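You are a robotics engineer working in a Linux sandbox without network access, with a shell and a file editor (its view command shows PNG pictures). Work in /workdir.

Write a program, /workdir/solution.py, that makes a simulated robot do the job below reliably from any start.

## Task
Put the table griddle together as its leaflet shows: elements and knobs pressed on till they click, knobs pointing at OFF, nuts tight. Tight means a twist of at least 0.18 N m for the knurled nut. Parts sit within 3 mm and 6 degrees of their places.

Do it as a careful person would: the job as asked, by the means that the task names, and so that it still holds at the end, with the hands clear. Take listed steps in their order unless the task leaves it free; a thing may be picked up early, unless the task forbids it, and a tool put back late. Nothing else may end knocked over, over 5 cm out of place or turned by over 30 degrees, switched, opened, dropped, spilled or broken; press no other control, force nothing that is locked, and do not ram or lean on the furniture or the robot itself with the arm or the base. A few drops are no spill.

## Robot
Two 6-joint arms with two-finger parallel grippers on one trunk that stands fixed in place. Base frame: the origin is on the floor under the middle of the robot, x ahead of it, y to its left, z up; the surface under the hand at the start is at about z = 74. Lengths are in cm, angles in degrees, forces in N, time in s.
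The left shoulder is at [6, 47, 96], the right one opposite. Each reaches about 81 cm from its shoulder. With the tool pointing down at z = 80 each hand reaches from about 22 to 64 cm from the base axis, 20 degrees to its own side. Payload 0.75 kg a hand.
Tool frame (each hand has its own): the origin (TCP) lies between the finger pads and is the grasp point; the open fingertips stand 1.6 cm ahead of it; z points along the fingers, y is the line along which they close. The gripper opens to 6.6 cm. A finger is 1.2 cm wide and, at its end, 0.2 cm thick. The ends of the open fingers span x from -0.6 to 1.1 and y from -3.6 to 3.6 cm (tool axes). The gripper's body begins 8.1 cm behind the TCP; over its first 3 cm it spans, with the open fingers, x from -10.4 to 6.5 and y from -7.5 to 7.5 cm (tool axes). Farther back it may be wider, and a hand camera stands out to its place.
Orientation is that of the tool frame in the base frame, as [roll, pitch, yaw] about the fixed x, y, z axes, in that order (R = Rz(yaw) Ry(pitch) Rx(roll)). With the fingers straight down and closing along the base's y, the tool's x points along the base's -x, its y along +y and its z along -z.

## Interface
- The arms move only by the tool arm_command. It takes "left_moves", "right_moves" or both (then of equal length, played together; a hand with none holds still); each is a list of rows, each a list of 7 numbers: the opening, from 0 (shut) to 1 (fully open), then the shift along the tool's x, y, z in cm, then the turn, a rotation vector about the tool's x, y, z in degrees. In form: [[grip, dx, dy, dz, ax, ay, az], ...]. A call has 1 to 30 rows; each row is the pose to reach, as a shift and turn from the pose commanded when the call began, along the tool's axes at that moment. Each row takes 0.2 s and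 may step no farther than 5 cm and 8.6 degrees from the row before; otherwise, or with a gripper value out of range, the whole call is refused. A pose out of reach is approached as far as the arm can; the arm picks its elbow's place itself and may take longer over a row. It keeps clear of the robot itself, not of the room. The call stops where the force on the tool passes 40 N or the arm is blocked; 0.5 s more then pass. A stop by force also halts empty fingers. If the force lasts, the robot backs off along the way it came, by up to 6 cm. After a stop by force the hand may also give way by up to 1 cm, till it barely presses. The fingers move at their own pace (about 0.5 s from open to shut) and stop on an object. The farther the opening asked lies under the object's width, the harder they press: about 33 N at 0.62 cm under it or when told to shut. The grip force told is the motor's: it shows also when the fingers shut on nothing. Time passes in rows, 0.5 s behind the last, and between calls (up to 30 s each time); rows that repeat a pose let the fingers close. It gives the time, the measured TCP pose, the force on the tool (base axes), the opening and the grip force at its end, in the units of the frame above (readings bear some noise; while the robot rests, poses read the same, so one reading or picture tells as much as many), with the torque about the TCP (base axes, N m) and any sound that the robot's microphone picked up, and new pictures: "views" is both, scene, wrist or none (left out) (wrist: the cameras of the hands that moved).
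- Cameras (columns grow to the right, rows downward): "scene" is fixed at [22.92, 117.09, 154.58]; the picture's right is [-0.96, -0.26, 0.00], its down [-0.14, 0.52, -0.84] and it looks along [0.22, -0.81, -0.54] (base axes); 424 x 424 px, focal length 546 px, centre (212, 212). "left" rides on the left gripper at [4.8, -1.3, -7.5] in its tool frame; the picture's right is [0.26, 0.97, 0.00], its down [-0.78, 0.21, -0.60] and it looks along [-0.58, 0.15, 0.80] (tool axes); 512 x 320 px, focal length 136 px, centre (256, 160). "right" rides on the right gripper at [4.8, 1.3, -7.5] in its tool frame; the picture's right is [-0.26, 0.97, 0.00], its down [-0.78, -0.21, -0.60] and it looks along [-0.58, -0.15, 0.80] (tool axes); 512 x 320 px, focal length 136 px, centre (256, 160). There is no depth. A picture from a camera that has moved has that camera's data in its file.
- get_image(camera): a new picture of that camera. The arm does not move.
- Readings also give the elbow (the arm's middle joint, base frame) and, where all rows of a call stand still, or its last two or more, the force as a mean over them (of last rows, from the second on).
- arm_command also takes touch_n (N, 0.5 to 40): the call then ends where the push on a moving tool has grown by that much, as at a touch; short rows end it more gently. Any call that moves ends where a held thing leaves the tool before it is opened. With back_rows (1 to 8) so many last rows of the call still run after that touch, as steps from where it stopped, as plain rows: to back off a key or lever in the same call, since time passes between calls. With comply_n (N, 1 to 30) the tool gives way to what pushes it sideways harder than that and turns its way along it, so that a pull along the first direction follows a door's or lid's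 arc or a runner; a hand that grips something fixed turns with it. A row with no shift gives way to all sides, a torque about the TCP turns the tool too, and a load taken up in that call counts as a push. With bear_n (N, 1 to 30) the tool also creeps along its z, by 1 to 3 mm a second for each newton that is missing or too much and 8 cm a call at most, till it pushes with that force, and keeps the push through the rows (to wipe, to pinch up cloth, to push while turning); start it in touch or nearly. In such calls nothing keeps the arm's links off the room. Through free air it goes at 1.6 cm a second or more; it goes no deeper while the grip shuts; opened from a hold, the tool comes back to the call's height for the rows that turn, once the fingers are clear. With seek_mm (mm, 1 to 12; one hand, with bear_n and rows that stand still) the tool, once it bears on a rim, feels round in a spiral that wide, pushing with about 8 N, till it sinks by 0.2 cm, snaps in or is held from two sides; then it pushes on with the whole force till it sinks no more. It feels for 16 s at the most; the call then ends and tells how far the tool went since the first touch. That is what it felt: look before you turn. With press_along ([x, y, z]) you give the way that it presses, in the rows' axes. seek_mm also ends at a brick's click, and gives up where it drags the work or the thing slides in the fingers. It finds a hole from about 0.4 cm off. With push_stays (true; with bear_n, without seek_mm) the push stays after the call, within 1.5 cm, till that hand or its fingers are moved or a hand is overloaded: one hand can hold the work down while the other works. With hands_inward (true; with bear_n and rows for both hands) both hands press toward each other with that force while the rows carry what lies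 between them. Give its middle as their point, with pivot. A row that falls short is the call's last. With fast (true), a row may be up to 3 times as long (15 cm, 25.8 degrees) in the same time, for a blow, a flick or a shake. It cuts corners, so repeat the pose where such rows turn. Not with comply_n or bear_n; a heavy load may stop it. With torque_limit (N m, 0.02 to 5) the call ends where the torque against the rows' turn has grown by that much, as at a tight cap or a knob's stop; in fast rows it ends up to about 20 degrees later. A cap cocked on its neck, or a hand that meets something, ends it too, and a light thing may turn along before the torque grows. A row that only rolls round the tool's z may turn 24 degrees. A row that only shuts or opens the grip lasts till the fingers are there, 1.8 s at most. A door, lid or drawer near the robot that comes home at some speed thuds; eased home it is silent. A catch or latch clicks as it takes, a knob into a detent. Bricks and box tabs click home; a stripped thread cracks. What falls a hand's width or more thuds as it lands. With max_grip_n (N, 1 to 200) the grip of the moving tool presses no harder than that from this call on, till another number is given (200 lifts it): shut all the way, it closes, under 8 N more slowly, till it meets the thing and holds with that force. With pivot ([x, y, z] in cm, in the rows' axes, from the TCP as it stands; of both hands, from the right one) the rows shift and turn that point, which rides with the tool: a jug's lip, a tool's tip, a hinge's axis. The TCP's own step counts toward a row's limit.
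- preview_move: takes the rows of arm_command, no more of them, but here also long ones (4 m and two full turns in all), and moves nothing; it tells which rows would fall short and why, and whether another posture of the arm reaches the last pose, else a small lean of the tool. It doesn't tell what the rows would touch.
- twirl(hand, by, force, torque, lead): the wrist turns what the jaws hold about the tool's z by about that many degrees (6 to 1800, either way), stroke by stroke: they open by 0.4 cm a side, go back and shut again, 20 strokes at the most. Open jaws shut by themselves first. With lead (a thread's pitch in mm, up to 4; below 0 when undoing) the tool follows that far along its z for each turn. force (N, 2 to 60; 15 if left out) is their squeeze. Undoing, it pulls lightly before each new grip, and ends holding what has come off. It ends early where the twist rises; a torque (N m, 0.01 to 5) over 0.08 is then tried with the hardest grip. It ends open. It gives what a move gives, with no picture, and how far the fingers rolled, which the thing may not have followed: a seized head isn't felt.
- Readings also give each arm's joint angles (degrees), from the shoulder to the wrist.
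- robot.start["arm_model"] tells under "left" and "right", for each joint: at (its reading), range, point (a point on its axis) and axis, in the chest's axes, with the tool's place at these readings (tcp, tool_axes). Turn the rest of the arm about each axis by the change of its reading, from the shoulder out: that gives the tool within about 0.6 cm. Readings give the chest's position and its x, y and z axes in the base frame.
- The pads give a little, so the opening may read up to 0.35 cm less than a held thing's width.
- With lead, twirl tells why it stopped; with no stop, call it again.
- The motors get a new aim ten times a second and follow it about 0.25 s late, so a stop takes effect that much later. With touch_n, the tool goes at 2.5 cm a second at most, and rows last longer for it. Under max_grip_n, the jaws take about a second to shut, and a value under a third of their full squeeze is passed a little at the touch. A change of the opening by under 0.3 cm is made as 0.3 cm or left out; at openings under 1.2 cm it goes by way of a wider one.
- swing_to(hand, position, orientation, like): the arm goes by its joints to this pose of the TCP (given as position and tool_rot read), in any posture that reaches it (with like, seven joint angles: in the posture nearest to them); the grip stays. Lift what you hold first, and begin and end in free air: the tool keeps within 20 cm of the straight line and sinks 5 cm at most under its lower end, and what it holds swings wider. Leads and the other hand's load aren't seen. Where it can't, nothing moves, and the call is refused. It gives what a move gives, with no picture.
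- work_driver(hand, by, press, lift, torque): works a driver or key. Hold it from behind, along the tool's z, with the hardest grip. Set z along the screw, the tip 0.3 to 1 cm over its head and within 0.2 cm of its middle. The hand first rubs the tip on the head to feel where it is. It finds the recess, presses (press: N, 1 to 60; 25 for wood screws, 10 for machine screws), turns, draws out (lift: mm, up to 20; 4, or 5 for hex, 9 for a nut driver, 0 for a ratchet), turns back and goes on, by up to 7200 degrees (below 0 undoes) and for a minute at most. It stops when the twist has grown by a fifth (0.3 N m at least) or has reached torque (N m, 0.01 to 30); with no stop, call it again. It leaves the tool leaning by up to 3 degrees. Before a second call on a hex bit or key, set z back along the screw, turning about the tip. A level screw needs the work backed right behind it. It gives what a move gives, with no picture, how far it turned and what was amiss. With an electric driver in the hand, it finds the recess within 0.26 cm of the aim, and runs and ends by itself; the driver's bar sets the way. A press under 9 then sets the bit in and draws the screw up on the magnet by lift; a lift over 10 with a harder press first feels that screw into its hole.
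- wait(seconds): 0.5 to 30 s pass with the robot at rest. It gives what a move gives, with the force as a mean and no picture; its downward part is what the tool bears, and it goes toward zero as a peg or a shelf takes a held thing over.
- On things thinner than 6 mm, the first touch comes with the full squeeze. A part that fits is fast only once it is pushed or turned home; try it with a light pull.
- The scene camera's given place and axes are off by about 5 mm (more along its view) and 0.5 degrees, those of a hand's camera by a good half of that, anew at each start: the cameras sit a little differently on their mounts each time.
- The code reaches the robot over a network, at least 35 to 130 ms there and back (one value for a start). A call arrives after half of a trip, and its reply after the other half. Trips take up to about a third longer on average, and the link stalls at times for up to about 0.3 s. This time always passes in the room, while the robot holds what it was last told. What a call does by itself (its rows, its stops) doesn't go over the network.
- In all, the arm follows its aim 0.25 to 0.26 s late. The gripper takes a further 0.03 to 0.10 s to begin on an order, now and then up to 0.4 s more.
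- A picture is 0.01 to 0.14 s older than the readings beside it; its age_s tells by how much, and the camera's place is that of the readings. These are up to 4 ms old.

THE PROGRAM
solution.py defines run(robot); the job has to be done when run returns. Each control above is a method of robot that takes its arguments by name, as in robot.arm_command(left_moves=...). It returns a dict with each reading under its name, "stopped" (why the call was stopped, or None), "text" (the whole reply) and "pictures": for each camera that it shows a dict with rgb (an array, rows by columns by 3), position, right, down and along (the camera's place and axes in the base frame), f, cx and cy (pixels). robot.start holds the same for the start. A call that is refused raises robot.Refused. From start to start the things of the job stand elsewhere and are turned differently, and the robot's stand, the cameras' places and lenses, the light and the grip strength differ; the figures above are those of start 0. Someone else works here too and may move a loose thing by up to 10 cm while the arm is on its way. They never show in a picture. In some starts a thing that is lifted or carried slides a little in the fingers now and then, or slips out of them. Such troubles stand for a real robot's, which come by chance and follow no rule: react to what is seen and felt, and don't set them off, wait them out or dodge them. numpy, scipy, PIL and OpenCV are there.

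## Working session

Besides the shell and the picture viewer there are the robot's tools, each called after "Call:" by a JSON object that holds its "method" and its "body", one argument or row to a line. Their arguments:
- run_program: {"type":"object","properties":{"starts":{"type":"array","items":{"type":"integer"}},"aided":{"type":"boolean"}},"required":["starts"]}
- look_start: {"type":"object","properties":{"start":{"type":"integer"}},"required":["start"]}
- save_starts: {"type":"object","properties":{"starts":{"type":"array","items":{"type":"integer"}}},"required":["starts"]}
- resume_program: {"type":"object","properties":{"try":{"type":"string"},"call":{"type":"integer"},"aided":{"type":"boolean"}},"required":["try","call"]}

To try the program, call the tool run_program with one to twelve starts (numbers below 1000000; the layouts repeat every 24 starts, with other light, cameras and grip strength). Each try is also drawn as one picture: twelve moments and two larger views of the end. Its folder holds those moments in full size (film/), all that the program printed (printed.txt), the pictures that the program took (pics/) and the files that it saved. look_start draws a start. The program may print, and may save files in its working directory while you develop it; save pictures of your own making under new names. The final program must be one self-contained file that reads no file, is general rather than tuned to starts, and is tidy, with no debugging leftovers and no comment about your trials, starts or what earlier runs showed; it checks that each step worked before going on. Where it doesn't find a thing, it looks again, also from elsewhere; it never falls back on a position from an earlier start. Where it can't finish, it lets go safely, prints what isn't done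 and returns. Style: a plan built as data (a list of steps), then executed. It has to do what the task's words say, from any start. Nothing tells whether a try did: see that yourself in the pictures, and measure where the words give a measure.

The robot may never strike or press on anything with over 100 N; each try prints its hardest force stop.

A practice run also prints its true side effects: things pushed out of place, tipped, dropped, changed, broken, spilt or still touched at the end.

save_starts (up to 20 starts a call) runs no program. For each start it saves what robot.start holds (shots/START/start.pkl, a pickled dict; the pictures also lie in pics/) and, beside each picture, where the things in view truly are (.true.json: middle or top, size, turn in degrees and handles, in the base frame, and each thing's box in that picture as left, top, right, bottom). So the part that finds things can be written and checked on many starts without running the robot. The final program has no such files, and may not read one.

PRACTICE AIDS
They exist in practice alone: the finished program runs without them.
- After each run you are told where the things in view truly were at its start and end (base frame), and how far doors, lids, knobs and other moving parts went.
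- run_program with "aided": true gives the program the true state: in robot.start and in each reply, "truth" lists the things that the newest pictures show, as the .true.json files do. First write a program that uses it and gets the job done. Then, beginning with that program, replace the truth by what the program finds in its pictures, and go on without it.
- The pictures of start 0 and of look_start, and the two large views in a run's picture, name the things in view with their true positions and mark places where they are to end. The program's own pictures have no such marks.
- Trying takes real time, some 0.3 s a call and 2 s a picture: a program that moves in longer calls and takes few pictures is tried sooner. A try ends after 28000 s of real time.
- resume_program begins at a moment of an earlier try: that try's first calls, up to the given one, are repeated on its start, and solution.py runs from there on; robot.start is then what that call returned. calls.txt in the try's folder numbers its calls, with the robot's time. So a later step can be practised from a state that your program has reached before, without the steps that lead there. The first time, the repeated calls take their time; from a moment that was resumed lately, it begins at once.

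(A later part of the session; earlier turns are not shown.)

View /workdir/v/a.png

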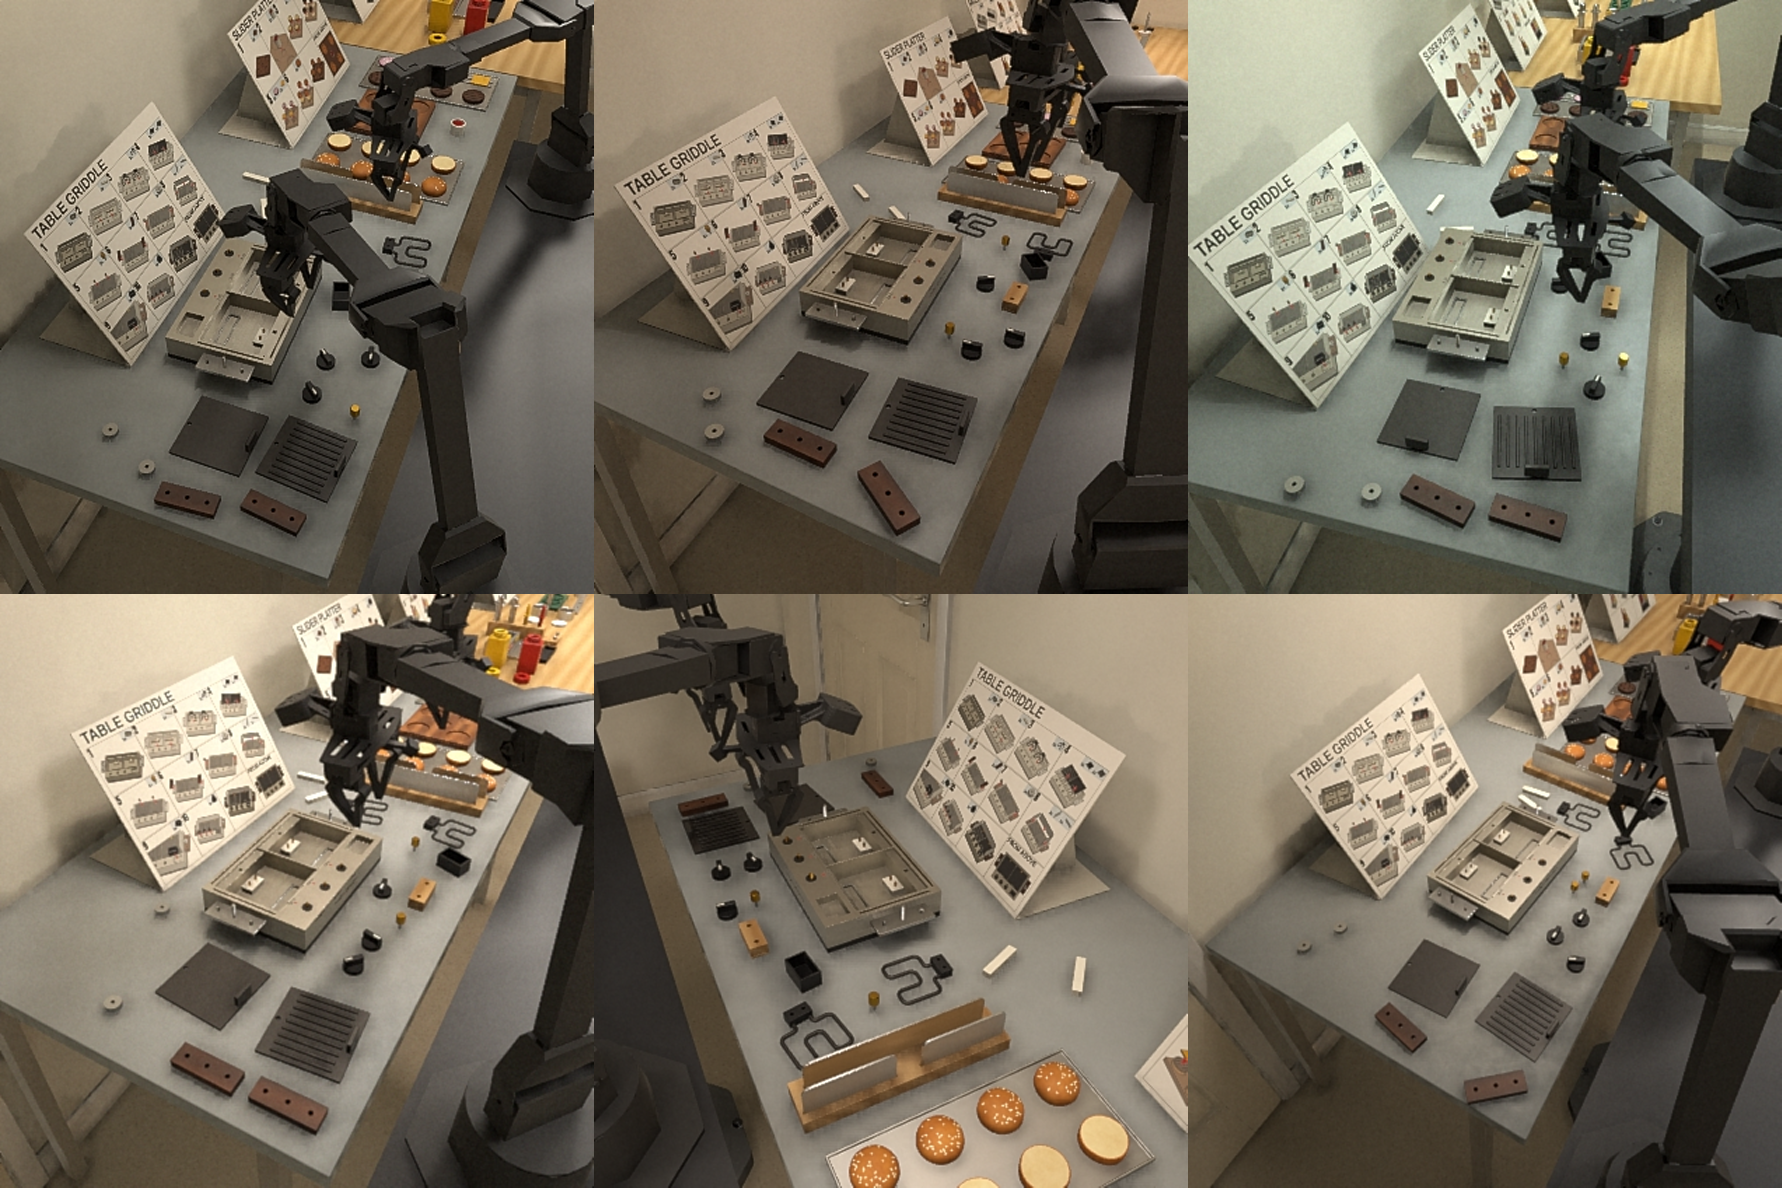

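```bash
cd /workdir && cat > lay.py <<'E'
import json,cv2,numpy as np,pickle
ims=[]
names=set()
for s in range(24):
    T={}
    for c in ['scene','left','right']:
        for t in json.load(open(f'/workdir/shots/{s}/pics/000_{c}.true.json'))['things']:
            T[(t['name'],tuple(t['centre']))]=t
    d=pickle.load(open(f'shots/{s}/start.pkl','rb'))
    im=np.full((250,440,3),255,np.uint8)
    P=lambda x,y:(int(220-y*3.2),int(300-x*3.2))
    for k,t in T.items():
        names.add(t['name'])
        a=np.radians(t['yaw']);R=np.array([[np.cos(a),-np.sin(a)],[np.sin(a),np.cos(a)]])
        pts=[R@np.array([i*t['size'][0]/2,j*t['size'][1]/2])+t['centre'][:2] for i,j in [(1,1),(1,-1),(-1,-1),(-1,1)]]
        cv2.polylines(im,[np.array([P(*p) for p in pts])],True,(0,0,0))
        if 'base' in t['name'] or 'plate' in t['name'] or 'elem' in t['name']:
            cv2.line(im,P(*t['centre'][:2]),P(*(R@np.array([0,t['size'][1]/2])+t['centre'][:2])),(0,0,255))
        if 'base' in t['name']: b=t
    cv2.putText(im,str(s),(2,15),0,.5,(255,0,0))
    cv2.rectangle(im,(0,0),(439,249),(0,255,0))
    ims.append(im)
    print(s,len(T),b['centre'],b['yaw'],b['foot_top_z'],d['pictures']['scene']['position'],d['pictures']['scene']['f'],d['pictures']['left']['f'],d['pictures']['right']['f'],d['left_position'],d['right_position'],d['chest position'])
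cv2.imwrite('v/a.png',np.vstack([np.hstack(ims[i*4:i*4+4]) for i in range(6)]))
print(names)
E
python3 lay.py
```

```text
0 16 [54.6, 4.5, 77.5] -93.0 [74.0, 81.0] [ 22.92 117.09 154.58] 546.3 135.8 135.8 [32.27, 14.32, 101.06] [27.49, -8.57, 96.97] [-0.0, -0.01, 96.01]
1 16 [54.1, 1.5, 77.5] 92.0 [74.0, 81.0] [  8.51  94.42 183.58] 572.8 135.8 135.8 [39.39, 13.53, 97.0] [32.57, -13.41, 100.76] [0.0, 0.01, 96.01]
2 16 [53.0, -0.5, 77.5] -86.0 [74.0, 81.0] [ 12.08  79.37 139.04] 426.3 135.8 135.8 [27.51, 8.75, 108.65] [31.43, -16.11, 103.23] [0.0, 0.0, 96.0]
3 16 [54.7, -11.6, 77.5] 90.0 [74.0, 81.0] [ 30.31  69.65 147.13] 434.0 135.8 135.8 [34.81, 4.77, 96.95] [35.89, -21.24, 99.53] [0.01, 0.0, 96.01]
4 16 [51.2, 10.8, 77.5] -92.0 [74.0, 81.0] [ 10.66  84.33 143.4 ] 435.5 135.8 135.8 [35.84, 21.45, 101.89] [34.36, -7.76, 102.71] [0.01, -0.0, 96.01]
5 16 [49.7, -10.2, 77.5] -90.0 [74.0, 81.0] [ 18.06 -90.56 143.68] 454.1 135.8 135.8 [34.78, 5.18, 100.03] [34.75, -23.12, 100.75] [-0.0, 0.01, 95.99]
6 16 [51.9, -1.6, 77.5] -94.0 [74.0, 81.0] [ 17.37  66.88 157.78] 372.1 135.8 135.8 [27.67, 8.38, 108.95] [26.45, -11.51, 108.24] [-0.01, -0.01, 95.99]
7 16 [54.6, 4.8, 77.5] -90.0 [74.0, 81.0] [ 18.03 -66.85 196.05] 541.8 135.8 135.8 [36.66, 19.97, 101.31] [33.37, -11.31, 101.83] [0.0, -0.01, 96.0]
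8 16 [56.9, -6.4, 77.5] -98.0 [74.0, 81.0] [  13.18 -110.92  164.15] 541.6 135.8 135.8 [32.65, 13.38, 104.03] [36.31, -20.52, 100.9] [0.01, 0.01, 95.99]
9 16 [53.2, -0.4, 77.5] -90.0 [74.0, 81.0] [  3.54  87.39 180.41] 540.6 135.8 135.8 [33.58, 10.71, 99.62] [31.52, -15.92, 105.54] [0.01, 0.0, 96.01]
10 16 [51.4, 7.8, 77.5] -93.0 [74.0, 81.0] [ 10.28  75.42 155.46] 424.4 135.8 135.8 [26.14, 12.4, 107.0] [33.72, -10.12, 103.19] [-0.0, 0.0, 96.0]
11 16 [58.3, 5.9, 77.5] -89.0 [74.0, 81.0] [-17.2  -77.22 230.  ] 582.5 135.8 135.8 [30.79, 17.46, 109.15] [34.37, -7.68, 96.9] [-0.01, -0.0, 96.01]
12 16 [51.5, -0.3, 77.5] -92.0 [74.0, 81.0] [ 24.25 -65.89 158.51] 415.3 135.8 135.8 [32.19, 14.48, 100.41] [33.5, -11.05, 102.9] [-0.0, -0.0, 96.01]
13 16 [54.0, 0.5, 77.5] -91.0 [74.0, 81.0] [-13.41 -71.64 188.27] 484.9 135.8 135.8 [32.57, 13.6, 102.24] [38.33, -16.22, 97.02] [0.01, 0.01, 96.01]
14 16 [55.2, 4.7, 77.5] 96.0 [74.0, 81.0] [-14.91  87.91 228.98] 582.5 135.8 135.8 [26.02, 12.63, 108.28] [33.84, -9.82, 102.39] [-0.02, 0.0, 96.0]
15 16 [56.2, -4.3, 77.5] -93.0 [74.0, 81.0] [ 37.15  61.04 160.1 ] 384.3 135.8 135.8 [32.99, 12.58, 105.16] [31.12, -16.67, 105.57] [0.02, 0.0, 96.01]
16 16 [54.6, -5.2, 77.5] -90.0 [74.0, 81.0] [ 25.24 -73.95 150.58] 431.6 135.8 135.8 [27.36, 9.37, 106.9] [30.2, -18.37, 107.55] [0.01, 0.01, 96.0]
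17 16 [51.2, 9.3, 77.5] -86.0 [74.0, 81.0] [ 25.62 -57.12 155.74] 422.7 135.8 135.8 [40.6, 26.61, 104.83] [27.52, -8.77, 107.84] [-0.01, -0.01, 95.98]
18 16 [55.4, 1.0, 77.5] -91.0 [74.0, 81.0] [ 11.12 110.12 156.44] 582.5 135.8 135.8 [31.85, 15.37, 102.36] [26.9, -10.46, 107.9] [-0.02, -0.01, 96.01]
19 16 [57.1, 5.5, 77.5] -92.0 [74.0, 81.0] [ -1.25 104.72 158.9 ] 582.5 135.8 135.8 [31.38, 16.3, 107.63] [32.91, -12.76, 99.82] [-0.02, 0.01, 96.0]
20 16 [56.1, -6.2, 77.5] -99.0 [74.0, 81.0] [  6.51 -20.57 214.21] 497.3 135.8 135.8 [28.24, 6.11, 105.06] [36.77, -19.56, 102.01] [0.0, -0.0, 95.99]
21 16 [54.3, 0.8, 77.5] -87.0 [74.0, 81.0] [ 12.29  57.23 170.01] 384.7 135.8 135.8 [33.69, 10.3, 99.42] [32.96, -12.57, 103.51] [-0.02, -0.01, 96.01]
22 16 [52.1, 0.6, 77.5] -96.0 [74.0, 81.0] [ 10.28 -67.87 149.83] 400.3 135.8 135.8 [32.35, 14.1, 101.9] [26.19, -12.27, 108.58] [0.01, -0.0, 95.98]
23 16 [53.4, -1.2, 77.5] -90.0 [74.0, 81.0] [  8.86  75.79 140.02] 448.6 135.8 135.8 [26.45, 11.71, 106.8] [30.88, -17.07, 105.4] [-0.0, 0.0, 96.01]
{'grease cup', 'long splash guard', 'knurled nut', 'lock pin', 'side handle', 'flat plate', 'ribbed plate', 'ceramic rest', 'short splash guard', 'griddle base', 'heating element'}
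```

View /workdir/v/a.png

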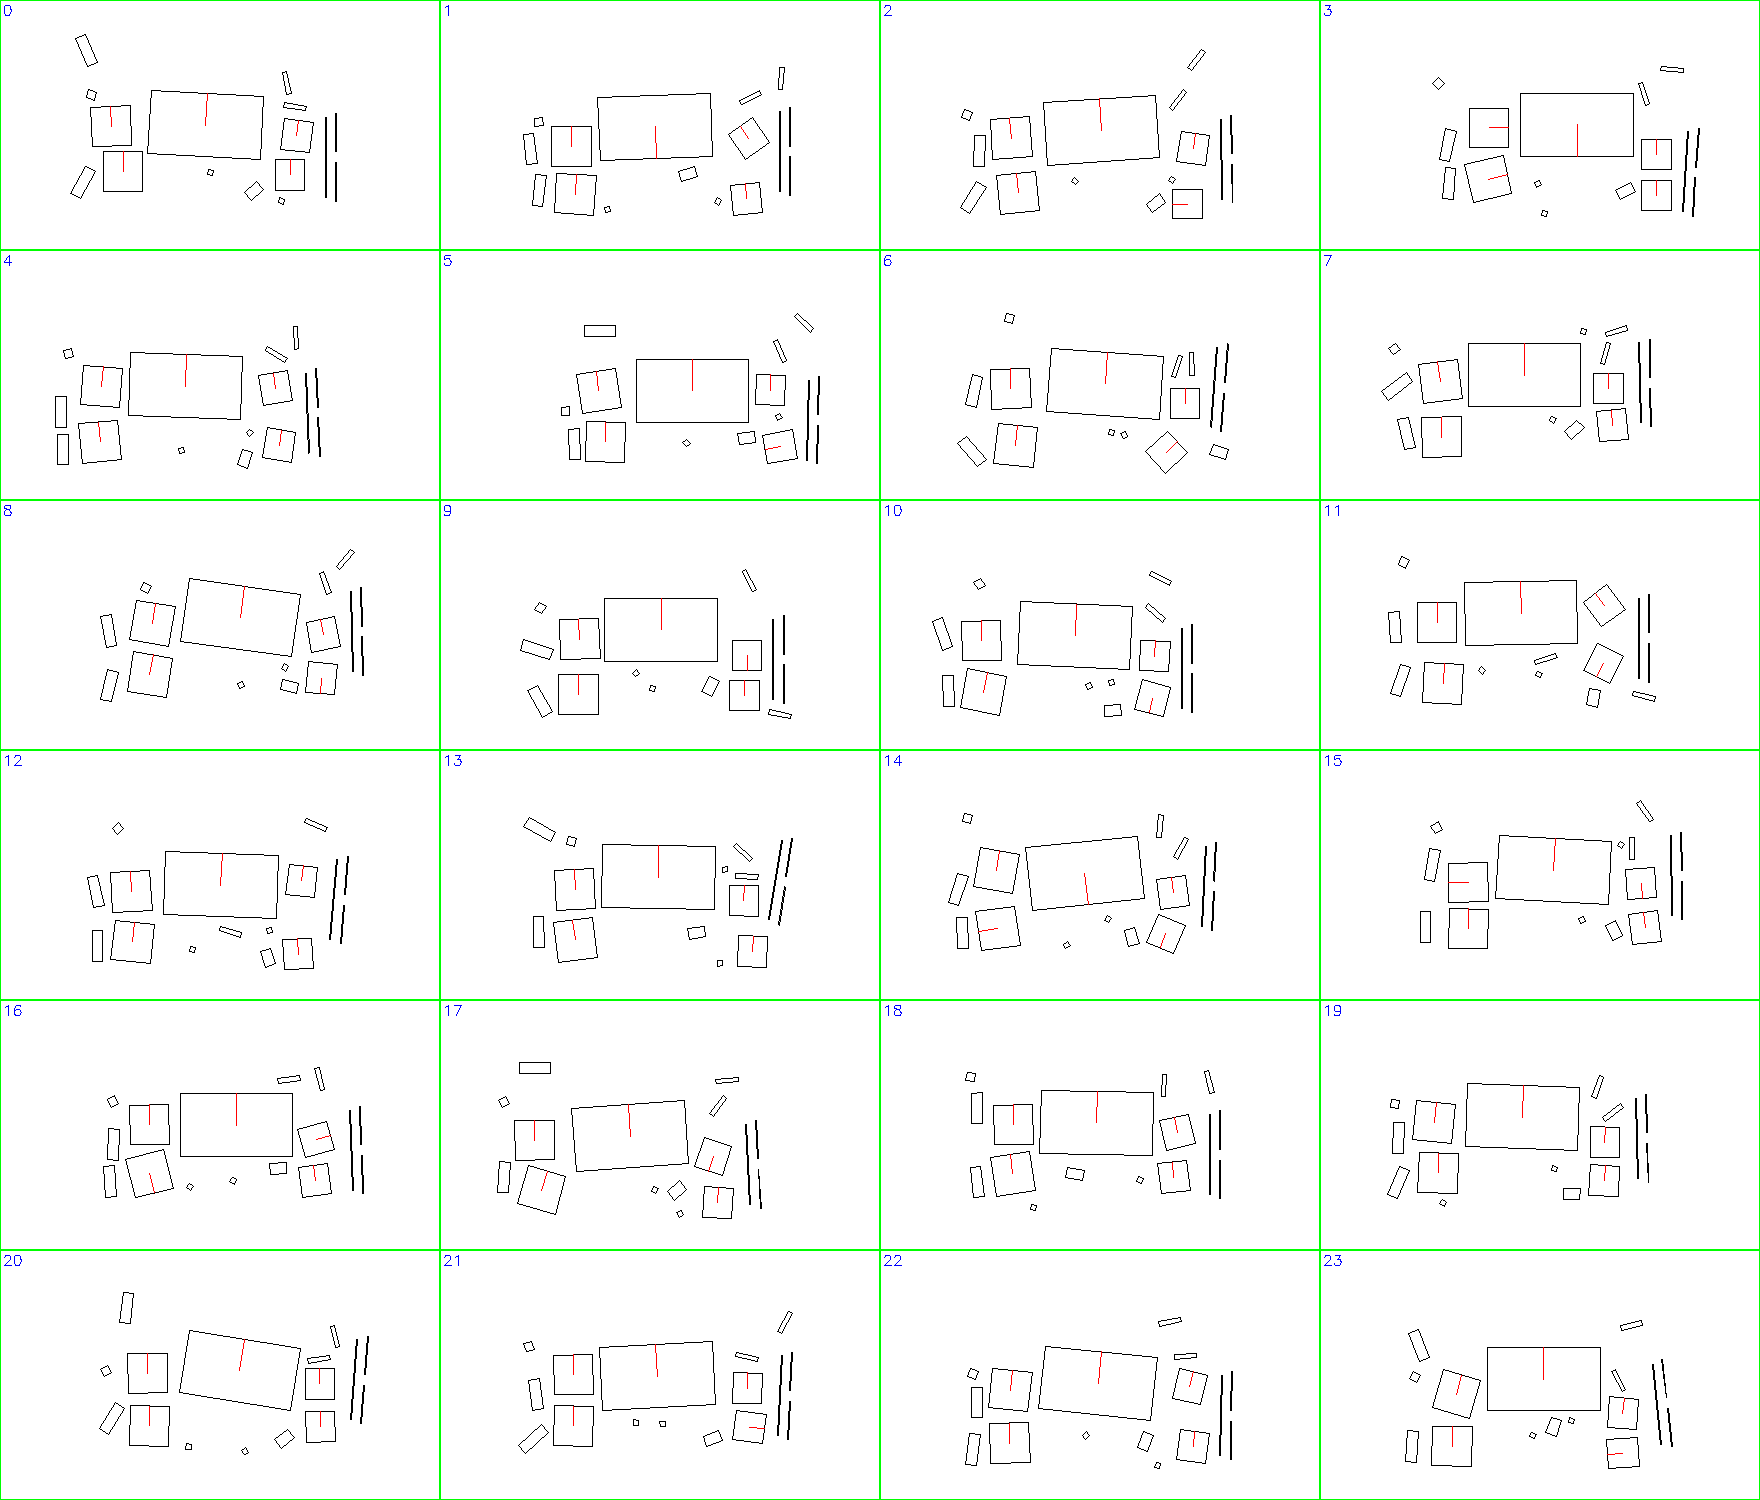

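```bash
cd /workdir && python3 - <<'E'
import pickle,numpy as np
d=pickle.load(open('shots/0/start.pkl','rb'));c=d['pictures']['scene']
def ray(u,v): return c['along']+c['right']*(u/3-c['cx'])/c['f']+c['down']*(v/3-c['cy'])/c['f']
def hit(u,v,z): r=ray(u,v);return c['position']+r*(z-c['position'][2])/r[2]
a=hit(305,810,74);b=hit(535,555,74);print(a,b)
e=(b-a)/np.linalg.norm(b-a)
for p,(u,v) in((a,(85,475)),(b,(375,278))):
    r=ray(u,v);print(c['position']+r*((p-c['position'])@e)/(r@e))
print(hit(848,1145,74),hit(985,460,74),hit(0,965,74),hit(0,790,74))
for uv in [(860,712),(783,755),(781,815),(253,858),(857,660)]: print(hit(*uv,75))
E
```

```text
[73.86041896 27.72733635 74.        ] [ 68.9347965  -14.53592979  74.        ]
[ 88.69934925  25.99791562 100.29545418]
[ 84.0957902  -16.30288578 100.18594813]
[28.03216911 48.83310592 74.        ] [ 28.23723393 -46.87117008  74.        ] [86.98070295 48.82985064 74.        ] [98.17907102 31.74606044 74.        ]
[34.07109381  4.80922875 75.        ]
[39.14240668 12.33519045 75.        ]
[37.85120831 19.85034244 75.        ]
[74.54843797 35.00600906 75.        ]
[35.50606039 -2.8867811  75.        ]
```

```bash
mkdir -p /workdir/dev && cd /workdir && cat > dev/kin0.py <<'E'
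import pickle,numpy as np
from scipy.spatial.transform import Rotation as Ro
np.set_printoptions(precision=3,suppress=True,linewidth=150)
for s in (0,5):
  d=pickle.load(open(f'shots/{s}/start.pkl','rb'))
  for h in ('left','right'):
    m=d['arm_model'][h]
    # express at zero
    P=np.array(m['point'],float);A=np.array(m['axis'],float);t=np.array(m['tcp']);R=np.array(m['tool_axes']).T
    for j in range(6,-1,-1):
        if j==2: continue
        Q=Ro.from_rotvec(A[j]/np.linalg.norm(A[j])*np.radians(-m['at'][j])).as_matrix()
        for k in range(j+1,7):
            P[k]=P[j]+Q@(P[k]-P[j]);A[k]=Q@A[k]
        t=P[j]+Q@(t-P[j]);R=Q@R
    print(h);print(np.hstack([P,A]));print(t);print(R)
E
python3 dev/kin0.py
```

```text
left
[[ 6.    47.    -4.8    0.     0.    -1.   ]
 [ 6.    47.     0.    -0.     1.     0.   ]
 [ 6.    47.     0.     0.     0.     0.   ]
 [11.96  47.003 29.999 -0.     1.    -0.   ]
 [11.965 46.995 49.997 -0.     0.    -1.   ]
 [11.958 46.998 59.994  0.     1.     0.   ]
 [11.951 46.998 70.475 -0.    -0.    -1.   ]]
[11.947 47.004 79.976]
[[ 1.     0.001 -0.001]
 [-0.001  1.     0.   ]
 [ 0.001 -0.     1.   ]]
right
[[  6.    -47.     -4.81    0.      0.      1.   ]
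 [  6.    -47.      0.     -0.      1.      0.   ]
 [  6.    -47.      0.      0.      0.      0.   ]
 [ 11.954 -46.996  29.997  -0.      1.      0.   ]
 [ 11.953 -47.001  50.001  -0.      0.      1.   ]
 [ 11.954 -47.001  59.996  -0.      1.     -0.   ]
 [ 11.952 -46.999  70.467   0.      0.      1.   ]]
[ 11.941 -46.998  79.969]
[[ 1.    -0.001 -0.001]
 [ 0.001  1.     0.   ]
 [ 0.001  0.     1.   ]]
left
[[ 6.    47.    -4.81   0.     0.    -1.   ]
 [ 6.    47.     0.     0.     1.     0.   ]
 [ 6.    47.     0.     0.     0.     0.   ]
 [11.951 47.003 30.002  0.     1.     0.   ]
 [11.95  47.    50.007  0.    -0.    -1.   ]
 [11.954 47.004 60.001  0.     1.    -0.   ]
 [11.95  47.002 70.472 -0.    -0.    -1.   ]]
[11.941 47.002 79.974]
[[ 1.     0.001 -0.001]
 [-0.001  1.     0.   ]
 [ 0.001 -0.     1.   ]]
right
[[  6.    -47.     -4.8     0.      0.      1.   ]
 [  6.    -47.      0.     -0.      1.      0.   ]
 [  6.    -47.      0.      0.      0.      0.   ]
 [ 11.958 -47.002  29.996  -0.      1.      0.   ]
 [ 11.954 -46.998  49.994  -0.      0.      1.   ]
 [ 11.957 -47.002  59.995  -0.      1.     -0.   ]
 [ 11.958 -46.994  70.466   0.      0.      1.   ]]
[ 11.944 -46.996  79.966]
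[[ 1.    -0.001 -0.001]
 [ 0.001  1.     0.   ]
 [ 0.001 -0.     1.   ]]
```

```bash
cd /workdir && cat > dev/base0.py <<'E'
import numpy as np, pickle, time
from scipy.spatial.transform import Rotation as Ro
np.set_printoptions(precision=2,suppress=True,linewidth=150)
SH={'left':np.array([6,47,96.]),'right':np.array([6,-47,96.])}
SG={'left':-1,'right':1}
LO=np.array([-175,-104,2,-175,-105,-175.]);HI=np.array([175,70,178,175,126,175.])
def Rx(a): return Ro.from_euler('x',a,degrees=True).as_matrix()
def Ry(a): return Ro.from_euler('y',a,degrees=True).as_matrix()
def Rz(a): return Ro.from_euler('z',a,degrees=True).as_matrix()
def unit(v): v=np.asarray(v,float); return v/np.linalg.norm(v)
def fk(h,q):
    s=SG[h];R=Rz(s*q[0])@Ry(q[1]);p=SH[h]+R@[5.955,0,30];R=R@Ry(q[2]);p=p+R@[0,0,30]
    R=R@Rz(s*q[3])@Ry(q[4])@Rz(s*q[5]);return p+R@[0,0,19.975],R
def ik(h,p,R):
    s=SG[h];w=p-19.975*R[:,2]-SH[h];a=np.hypot(5.955,30);b=30;d=np.linalg.norm(w)
    if d>a+b-.05: return None
    q1=np.degrees(np.arctan2(w[1],w[0]));off=np.degrees(np.arctan2(5.955,30))
    bend=180-np.degrees(np.arccos((a*a+b*b-d*d)/(2*a*b)))
    q2=np.degrees(np.arctan2(np.hypot(w[0],w[1]),w[2])-np.arccos((a*a+d*d-b*b)/(2*a*d)))-off
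    q3=bend+off
    M=(Rz(q1)@Ry(q2+q3)).T@R
    q4=np.degrees(np.arctan2(M[1,2],M[0,2]));q5=np.degrees(np.arccos(M[2,2]));q6=np.degrees(np.arctan2(M[2,1],-M[2,0]))
    q=np.array([s*q1,q2,q3,s*q4,q5,s*q6])
    return q if np.all(q>LO) and np.all(q<HI) else None
def q7(q): return [float(x) for x in (q[0],q[1],0,*q[2:])]
def rpy(R): return [float(x) for x in Ro.from_matrix(R).as_euler('xyz',degrees=True)]
DOWN=np.diag([-1.,1,-1])
def ori(az,tilt,roll=0): return Rz(az)@Ry(-tilt)@Rz(roll)@DOWN
class Bot:
    def __init__(s,robot):
        s.r=robot;s.last=robot.start;s.log=[('start',None,robot.start)]
        s.cmd={h:s.pose(h) for h in SH};s.g={h:1. for h in SH}
    def pose(s,h): return np.array(s.last[h+'_position']),Ro.from_euler('xyz',s.last[h+'_tool_rot'],degrees=True).as_matrix()
    def call(s,name,**k):
        t=time.time();r=getattr(s.r,name)(**k)
        if 'left_position' in r: s.last=r
        s.log.append((name,dict(k,cmd=dict(s.cmd),dt=time.time()-t),r))
        if r.get('stopped'): print('STOP',name,r['stopped'])
        return r
    def swing(s,h,p,R):
        q=ik(h,np.array(p,float),R);s.cmd[h]=(np.array(p,float),R)
        return s.call('swing_to',hand=h,position=[float(x) for x in p],orientation=rpy(R),like=q7(q))
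    def move(s,h,p,R,g=None,step=3.,turn=7.,hold=0,**k):
        p=np.array(p,float)
        if g is not None: s.g[h]=g
        p0,R0=s.cmd[h];d=R0.T@(p-p0);w=Ro.from_matrix(R0.T@R).as_rotvec(degrees=True)
        n=int(max(1,np.ceil(np.linalg.norm(d)/step),np.ceil(np.linalg.norm(w)/turn)))
        rows=[[s.g[h],*map(float,d*(i+1)/n),*map(float,w*(i+1)/n)] for i in range(n)]
        rows+=[rows[-1]]*hold
        s.cmd[h]=(p,R)
        return s.call('arm_command',**{h+'_moves':rows},**k)
    def save(s): pickle.dump(s.log,open('log.pkl','wb'))
E
cp dev/base0.py solution.py; cat >> solution.py <<'E'
def run(robot):
    import os
    print(os.getcwd())
    b=Bot(robot)
    A=np.array([73.86,27.7,74]);B=np.array([68.9,-14.5,74]);U=np.array([15,-1.75,26.2])
    n=unit(np.cross(B-A,U));print(n)
    home={h:b.cmd[h] for h in SH}
    try:
      for h,cols in (('left',(0,1,2)),('right',(3,2))):
        for c in cols:
            for v in (.72,.44,.16):
                T=A+(B-A)*(c+.5)/4+U*v
                best=None
                for dist in np.arange(11.5,30,.5):
                  for tilt in (25,35,45,55):
                    for az in (-6,-20,10,-35,25):
                        R=ori(az,tilt);cam=np.array([4.8,1.3*SG[h],-7.5]);al=np.array([-.58,-.15*SG[h],.8])
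                        p=T-dist*(R@al)-R@cam
                        pts=[(0,3.6,1.6),(0,-3.6,1.6),(-10.4,5,-8),(-10.4,-5,-8),(-12,0,-12)]
                        cl=min((p+R@x-A)@n for x in pts)
                        q=ik(h,p,R)
                        if cl>2 and q is not None and q[2]>28 and p[2]>84 and best is None: best=(p,R,dist,tilt,az)
                print(h,c,v,best[0],best[2:])
                b.move(h,best[0]+n*4,best[1]);r=b.move(h,best[0],best[1],hold=2,views='wrist')
                print(r['text'])
        b.move(h,*home[h])
    finally: b.save()
E
```

```text
(no output)
```

Call:
{"method": "run_program", "body": {
  "starts": [0],
  "aided": true
}}

```text
start 0: the program ran to its end; ended at 53 s after 32 calls; force stops 0; side effects: none; picture: runs/003_start0/film.png
truly, at the start (base frame, cm): griddle base middle [54.6, 4.5, 77.5], turned -93.0 degrees; long splash guard middle [44.6, -33.0, 77.7], turned 0.0 degrees; grease cup middle [34.1, -10.6, 75.4], turned -49.0 degrees; ceramic rest middle [60.4, -23.4, 74.6], turned -99.0 degrees; ribbed plate middle [40.1, 30.3, 75.3], turned -90.0 degrees; lock pin middle [30.9, -19.2, 75.5], turned -19.0 degrees; side handle middle [36.7, 42.8, 74.7], turned 61.0 degrees; short splash guard middle [36.9, -36.2, 77.7], turned 0.0 degrees; ceramic rest middle [67.7, -20.9, 74.6], turned 11.0 degrees; flat plate middle [54.3, 34.0, 75.3], turned -88.0 degrees; lock pin middle [39.9, 2.9, 75.5], turned -13.0 degrees; side handle middle [78.0, 41.7, 74.7], turned 113.0 degrees; short splash guard middle [52.3, -36.2, 77.7], turned 0.0 degrees; heating element middle [39.1, -22.0, 74.7], turned -90.0 degrees; knurled nut middle [64.1, 40.1, 74.6], turned -107.0 degrees; heating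 element middle [51.3, -24.0, 74.7], turned -97.0 degrees
truly, at the end (base frame, cm): griddle base middle [54.6, 4.5, 77.5], turned -93.0 degrees; long splash guard middle [44.6, -33.0, 77.7], turned 0.0 degrees; grease cup middle [34.1, -10.6, 75.4], turned -49.0 degrees; ceramic rest middle [60.4, -23.4, 74.6], turned -99.0 degrees; ribbed plate middle [40.1, 30.3, 75.3], turned -90.0 degrees; lock pin middle [30.9, -19.2, 75.5], turned -19.0 degrees; side handle middle [36.7, 42.8, 74.7], turned 61.0 degrees; short splash guard middle [36.9, -36.2, 77.7], turned 0.0 degrees; ceramic rest middle [67.7, -20.9, 74.6], turned 11.0 degrees; flat plate middle [54.3, 34.0, 75.3], turned -88.0 degrees; lock pin middle [39.9, 2.9, 75.5], turned -13.0 degrees; side handle middle [78.0, 41.7, 74.7], turned 113.0 degrees; short splash guard middle [52.3, -36.2, 77.7], turned 0.0 degrees; heating element middle [39.1, -22.0, 74.7], turned -90.0 degrees; knurled nut middle [64.1, 40.1, 74.6], turned -107.0 degrees; heating element middle [51.3, -24.0, 74.7], turned -97.0 degrees
force: [2.53, -2.92, -0.94]
left_moment: [-0.02, -0.08, -0.04]
left_grip_width: 6.59
left_gripper_force: 0.1
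left_joint angles: [51.0, 13.6, 0.0, 82.6, 0.0, 85.4, 50.5]
left_elbow: [14.09, 37.01, 123.8]
right_position: [67.64, -4.0, 91.89]
right_tool_rot: [178.9, 54.4, -156.1]
right_contact_force: [-7.7, -5.7, 0.3]
right_mean force: [-7.28, -6.19, -0.18]
right_moment: [0.0, -0.06, -0.01]
right_grip_width: 6.59
right_gripper_force: 0.0
right_joint angles: [37.6, 61.8, 0.0, 30.9, -17.8, 34.8, 22.7]
right_elbow: [29.2, -29.21, 104.91]
right joints allow a turn about the tool's z of: [150.0, -190.0]
chest position: [-0.0, -0.01, 96.01]
chest axes: [[1.0, 0.0, 0.0], [0.0, 1.0, 0.0], [0.0, 0.0, 1.0]]
right 2 0.44 [67.28 -2.35 84.84] (np.float64(19.5), 55, 25)
clock: 47.4
left_position: [32.51, 14.31, 100.61]
left_tool_rot: [178.8, -0.9, 179.7]
left_contact_force: [1.3, -2.0, -0.9]
left_mean force: [1.25, -1.78, -0.81]
left_moment: [-0.03, -0.08, -0.01]
left_grip_width: 6.59
left_gripper_force: 0.0
left_joint angles: [51.0, 13.5, 0.0, 82.6, 0.0, 85.4, 50.6]
left_elbow: [14.09, 37.11, 123.82]
right_position: [67.38, -2.25, 85.68]
right_tool_rot: [179.0, 55.2, -156.0]
right_contact_force: [-12.3, -10.0, 3.7]
right_mean force: [-9.06, -8.62, 2.82]
right_moment: [0.09, -0.07, 0.04]
right_grip_width: 6.59
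right_gripper_force: 0.0
right_joint angles: [39.1, 69.5, 0.0, 27.8, -23.0, 30.3, 28.8]
right_elbow: [29.4, -28.0, 100.89]
right joints allow a turn about the tool's z of: [140.0, -200.0]
chest position: [-0.0, -0.01, 96.01]
chest axes: [[1.0, 0.0, 0.0], [0.0, 1.0, 0.0], [0.0, 0.0, 1.0]]
right 2 0.16 [57.25 -3.26 86.62] (np.float64(27.5), 25, 25)
clock: 50.5
left_position: [32.5, 14.28, 100.63]
left_tool_rot: [178.8, -0.9, 179.7]
left_contact_force: [1.3, -1.3, 0.2]
left_mean force: [1.41, -1.74, -0.52]
left_moment: [-0.02, -0.04, -0.01]
left_grip_width: 6.59
left_gripper_force: 0.1
left_joint angles: [51.0, 13.5, 0.0, 82.6, 0.0, 85.4, 50.6]
left_elbow: [14.0, 37.11, 123.79]
right_position: [57.25, -3.26, 86.62]
right_tool_rot: [179.6, 24.5, -155.5]
right_contact_force: [-7.6, -7.5, -0.4]
right_mean force: [-6.89, -6.83, 0.15]
right_moment: [0.05, -0.11, 0.06]
right_grip_width: 6.59
right_gripper_force: 0.0
right_joint angles: [42.6, 62.8, 0.0, 26.5, -7.5, 67.3, 19.3]
right_elbow: [27.71, -27.1, 104.39]
right joints allow a turn about the tool's z of: [150.0, -190.0]
chest position: [-0.0, -0.01, 96.01]
chest axes: [[1.0, 0.0, 0.0], [0.0, 1.0, 0.0], [0.0, 0.0, 1.0]]
```

```bash
cd /workdir; ls runs/003_start0 runs/003_start0/pics | head -40; head -3 runs/003_start0/printed.txt; grep -E '^(left|right) [0-9]' runs/003_start0/printed.txt; head -c 600 runs/003_start0/calls.txt; python3 - <<'E'
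import pickle,cv2,numpy as np
L=pickle.load(open('/workdir/runs/003_start0/log.pkl','rb'))
print([round(k['dt'],2) for n,k,r in L[1:]])
print(L[2][2].keys()); print([t['name'] for t in L[2][2]['truth']])
ims=[p['rgb'][::-1,::-1,::-1] for n,k,r in L[1:] for c,p in r['pictures'].items()]
ims=[cv2.resize(np.ascontiguousarray(i[20:280,106:406]),None,fx=2,fy=2,interpolation=cv2.INTER_CUBIC) for i in ims]
cv2.imwrite('/workdir/v/a.png',np.vstack([np.hstack([ims[i],ims[3+i],ims[9+i]]) for i in range(3)]))
E
```

```text
runs/003_start0:
calls.txt
film
film.png
log.pkl
pics
printed.txt
solution.py

runs/003_start0/pics:
000_left.json
000_left.png
000_right.json
000_right.png
000_scene.json
000_scene.png
002_left.json
002_left.png
005_left.json
005_left.png
007_left.json
007_left.png
010_left.json
010_left.png
012_left.json
012_left.png
015_left.json
015_left.png
017_left.json
017_left.png
020_left.json
020_left.png
022_left.json
022_left.png
027_right.json
027_right.png
029_right.json
029_right.png
032_right.json
032_right.png
/workdir/runs/003_start0
[-0.86  0.1   0.5 ]
left 0 0.72 [77.66 22.4  92.24] (np.float64(15.5), 55, -20)
left 0 0.72 [77.66 22.4  92.24] (np.float64(15.5), 55, -20)
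left 0 0.44 [74.9 22.6 85.8] (np.float64(14.0), 45, -20)
left 0 0.16 [63.57 21.33 84.22] (np.float64(22.5), 25, -6)
left 1 0.72 [74.27 14.79 92.19] (np.float64(18.5), 55, -35)
left 1 0.44 [73.2  12.14 84.92] (np.float64(14.5), 55, -20)
left 1 0.16 [62.33 10.78 84.22] (np.float64(22.5), 25, -6)
left 2 0.72 [69.45  6.01 92.13] (np.float64(22.5), 55, -35)
left 2 0.44 [69.28  4.51 84.87] (np.float64(18.0), 55, -35)
left 2 0.16 [60.62  6.92 85.18] (np.float64(24.5), 25, -35)
right 3 0.72 [ 73.11 -12.55  92.23] (np.float64(16.5), 55, 25)
right 3 0.44 [ 70.12 -10.09  84.91] (np.float64(15.0), 55, 10)
right 3 0.16 [59.83 -9.53 84.22] (np.float64(22.5), 25, 10)
right 2 0.72 [67.64 -3.97 92.11] (np.float64(23.5), 55, 25)
right 2 0.44 [67.28 -2.35 84.84] (np.float64(19.5), 55, 25)
right 2 0.16 [57.25 -3.26 86.62] (np.float64(27.5), 25, 25)
1 3.7 s arm_command
2 5.2 s arm_command
3 6.4 s arm_command
4 7.7 s arm_command
5 9.4 s arm_command
6 10.7 s arm_command
7 12.5 s arm_command
8 13.9 s arm_command
9 15.3 s arm_command
10 16.6 s arm_command
11 18.4 s arm_command
12 19.8 s arm_command
13 21.6 s arm_command
14 22.9 s arm_command
15 24.1 s arm_command
16 25.5 s arm_command
17 27.1 s arm_command
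18 28.4 s arm_command
19 31.4 s arm_command
20 35.0 s arm_command
21 36.4 s arm_command
22 37.6 s arm_command
23 38.9 s arm_command
24 40.5 s arm_command
25 41.9 s arm_command
26 43.5 s arm_command
27 44.8 s arm_command
28 46.0 s arm_comman[2.85, 1.48, 1.07, 1.5, 1.31, 1.44, 1.41, 1.37, 1.09, 1.36, 1.4, 1.41, 1.34, 1.38, 0.85, 1.21, 1.32, 1.54, 2.38, 2.99, 1.71, 0.99, 1.16, 1.27, 1.33, 0.7, 0.97, 0.75, 1.63, 1.02, 1.36, 1.35]
dict_keys(['stopped', 'text', 'clock', 'left_position', 'left_tool_rot', 'left_contact_force', 'left_mean force', 'left_moment', 'left_grip_width', 'left_gripper_force', 'left_joint angles', 'left_elbow', 'right_position', 'right_tool_rot', 'right_contact_force', 'right_mean force', 'right_moment', 'right_grip_width', 'right_gripper_force', 'right_joint angles', 'right_elbow', "left joints allow a turn about the tool's z of", 'chest position', 'chest axes', 'truth', 'pictures'])
['griddle base', 'long splash guard', 'grease cup', 'ceramic rest', 'ribbed plate', 'lock pin', 'side handle', 'short splash guard', 'ceramic rest', 'flat plate', 'lock pin', 'side handle', 'short splash guard', 'heating element', 'knurled nut', 'heating element']
```

View /workdir/v/a.png

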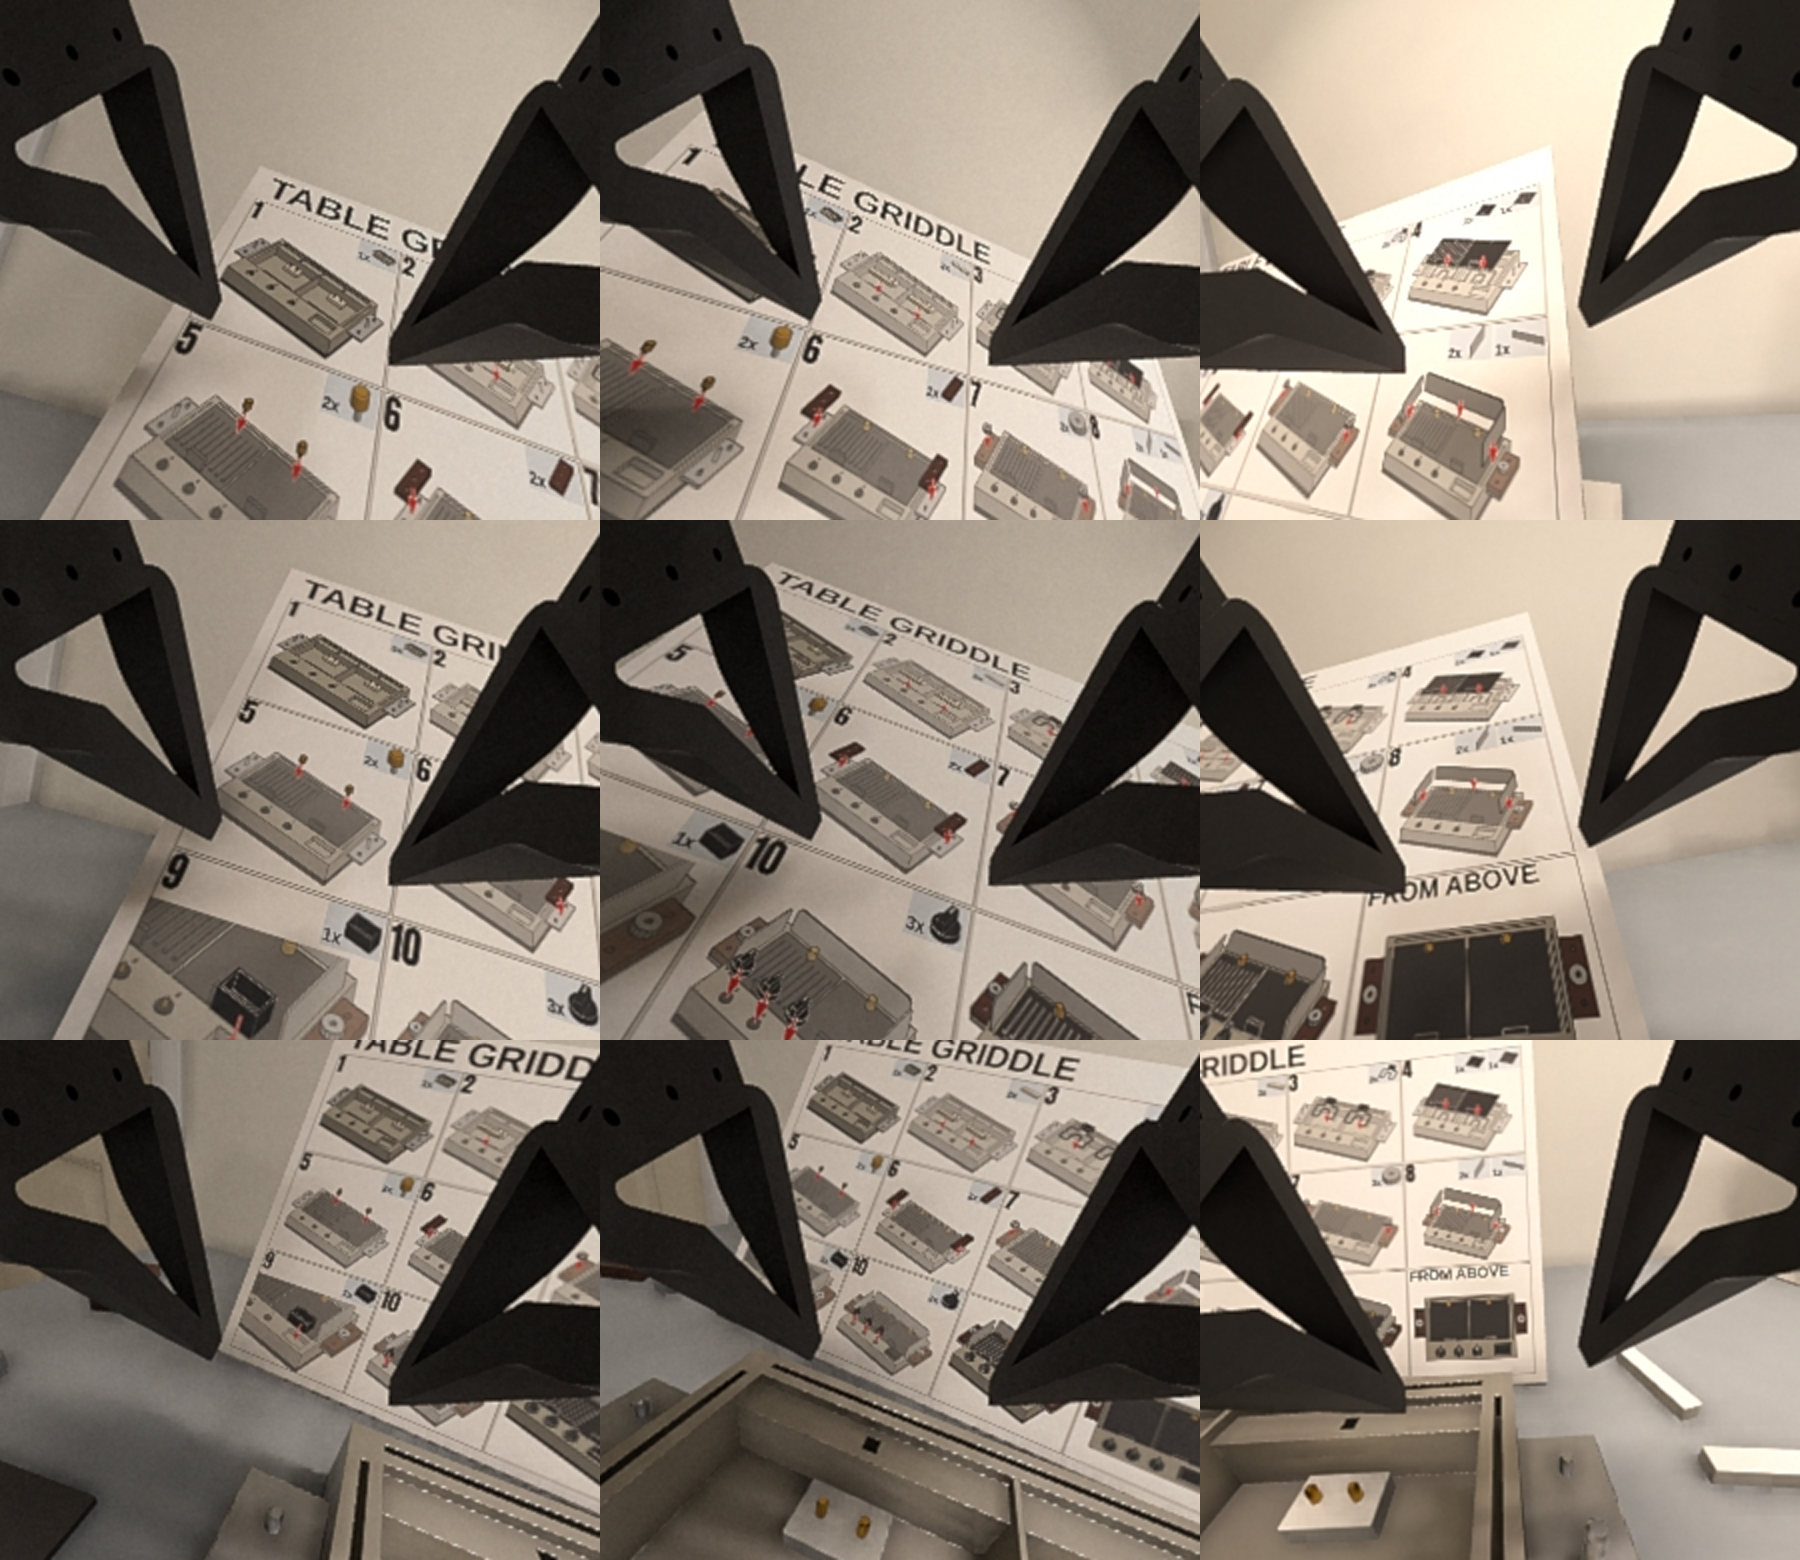

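```bash
cd /workdir && cat >> dev/base0.py <<'E'
def lean(h,p,yaw,tmin=0):
    d=np.array(p)-SH[h];az=np.degrees(np.arctan2(d[1],d[0]))
    for t in range(tmin,50,2):
        R=ori(az,t,yaw-az);q=ik(h,np.array(p,float),R)
        if q is not None and q[2]>28: return R
def park(b,h):
    p=np.array([28,-42*SG[h],104.]);p0=b.cmd[h][0].copy()
    if p0[2]<95: p0[2]=95;p0[:2]+=unit(SH[h][:2]-p0[:2])*8;b.move(h,p0,b.cmd[h][1],step=4.5)
    b.move(h,p,ori(0,0),step=4.5,turn=8.3)
E
cp dev/base0.py solution.py; cat >> solution.py <<'E'
def run(robot):
    t0=time.time()
    b=Bot(robot);T=robot.start['truth'];base=[t for t in T if 'base' in t['name']][0]
    c=np.array(base['centre']);which={4.5:0,10.8:4,-10.2:5,-11.6:3}[c[1]]
    def view(h,pt,z,yaw,tmin=0,off=3.):
        p=np.array([pt[0],pt[1],z])
        R=lean(h,p,yaw,tmin)
        if R is None: return
        k=(z-pt[2])/-R[2,2];p=np.array(pt)-k*R[:,2]-off*R[:,0]*[1,1,0]
        p[2]=z+3.6*abs(R[2,1])
        R=lean(h,p,yaw,tmin)
        if R is None or (p+R@[-12,0,-10])[0]>c[0]+14+(p+R@[-12,0,-10])[2]*.57-42.2 and abs(p[1]-c[1])<30: return
        b.move(h,p,R,hold=1,step=4.5,turn=8.3,views='wrist')
    try:
        if which:
            h,o=('left','right') if which==4 else ('right','left')
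            park(b,o)
            for yaw in (20*SG[h],100*SG[h],-50*SG[h]):
                for k,dy in enumerate((16,9,3,-4) if yaw!=100*SG[h] else (-4,3,9,16)):
                    for dx in (-6,0,6)[::1 if k%2 else -1]:
                        view(h,c+[dx,-dy*SG[h],1],84,yaw)
            for z in (92,100):
              for dy in (20,10,0): view(h,c+[-3,-dy*SG[h],1],z,0)
        else:
            park(b,'right')
            for h,pts in (('left',[(36.5,4,76),(38.5,16,75),(40,30,75),(54.3,34,75),(64,40,75),(36.7,42.8,75)]),('right',[(34,-10.6,76),(31,-19.2,76),(39,-22,75),(52,-24,75),(61,-22,75),(32,-34.5,79),(44,-34.5,79),(57,-34.5,79)])):
                for k,pt in enumerate(pts):
                    for yaw,tm in ((-70,0),(0,0),(0,30),(70,0),(130,0))[::1 if k%2==0 else -1]:
                        view(h,pt,84.5 if pt[2]>78 else 83.5 if h=='right' else 81,yaw*SG[h],tm)
                park(b,h)
    finally: b.save();print(t0,time.time())
E
```

```text
(no output)
```

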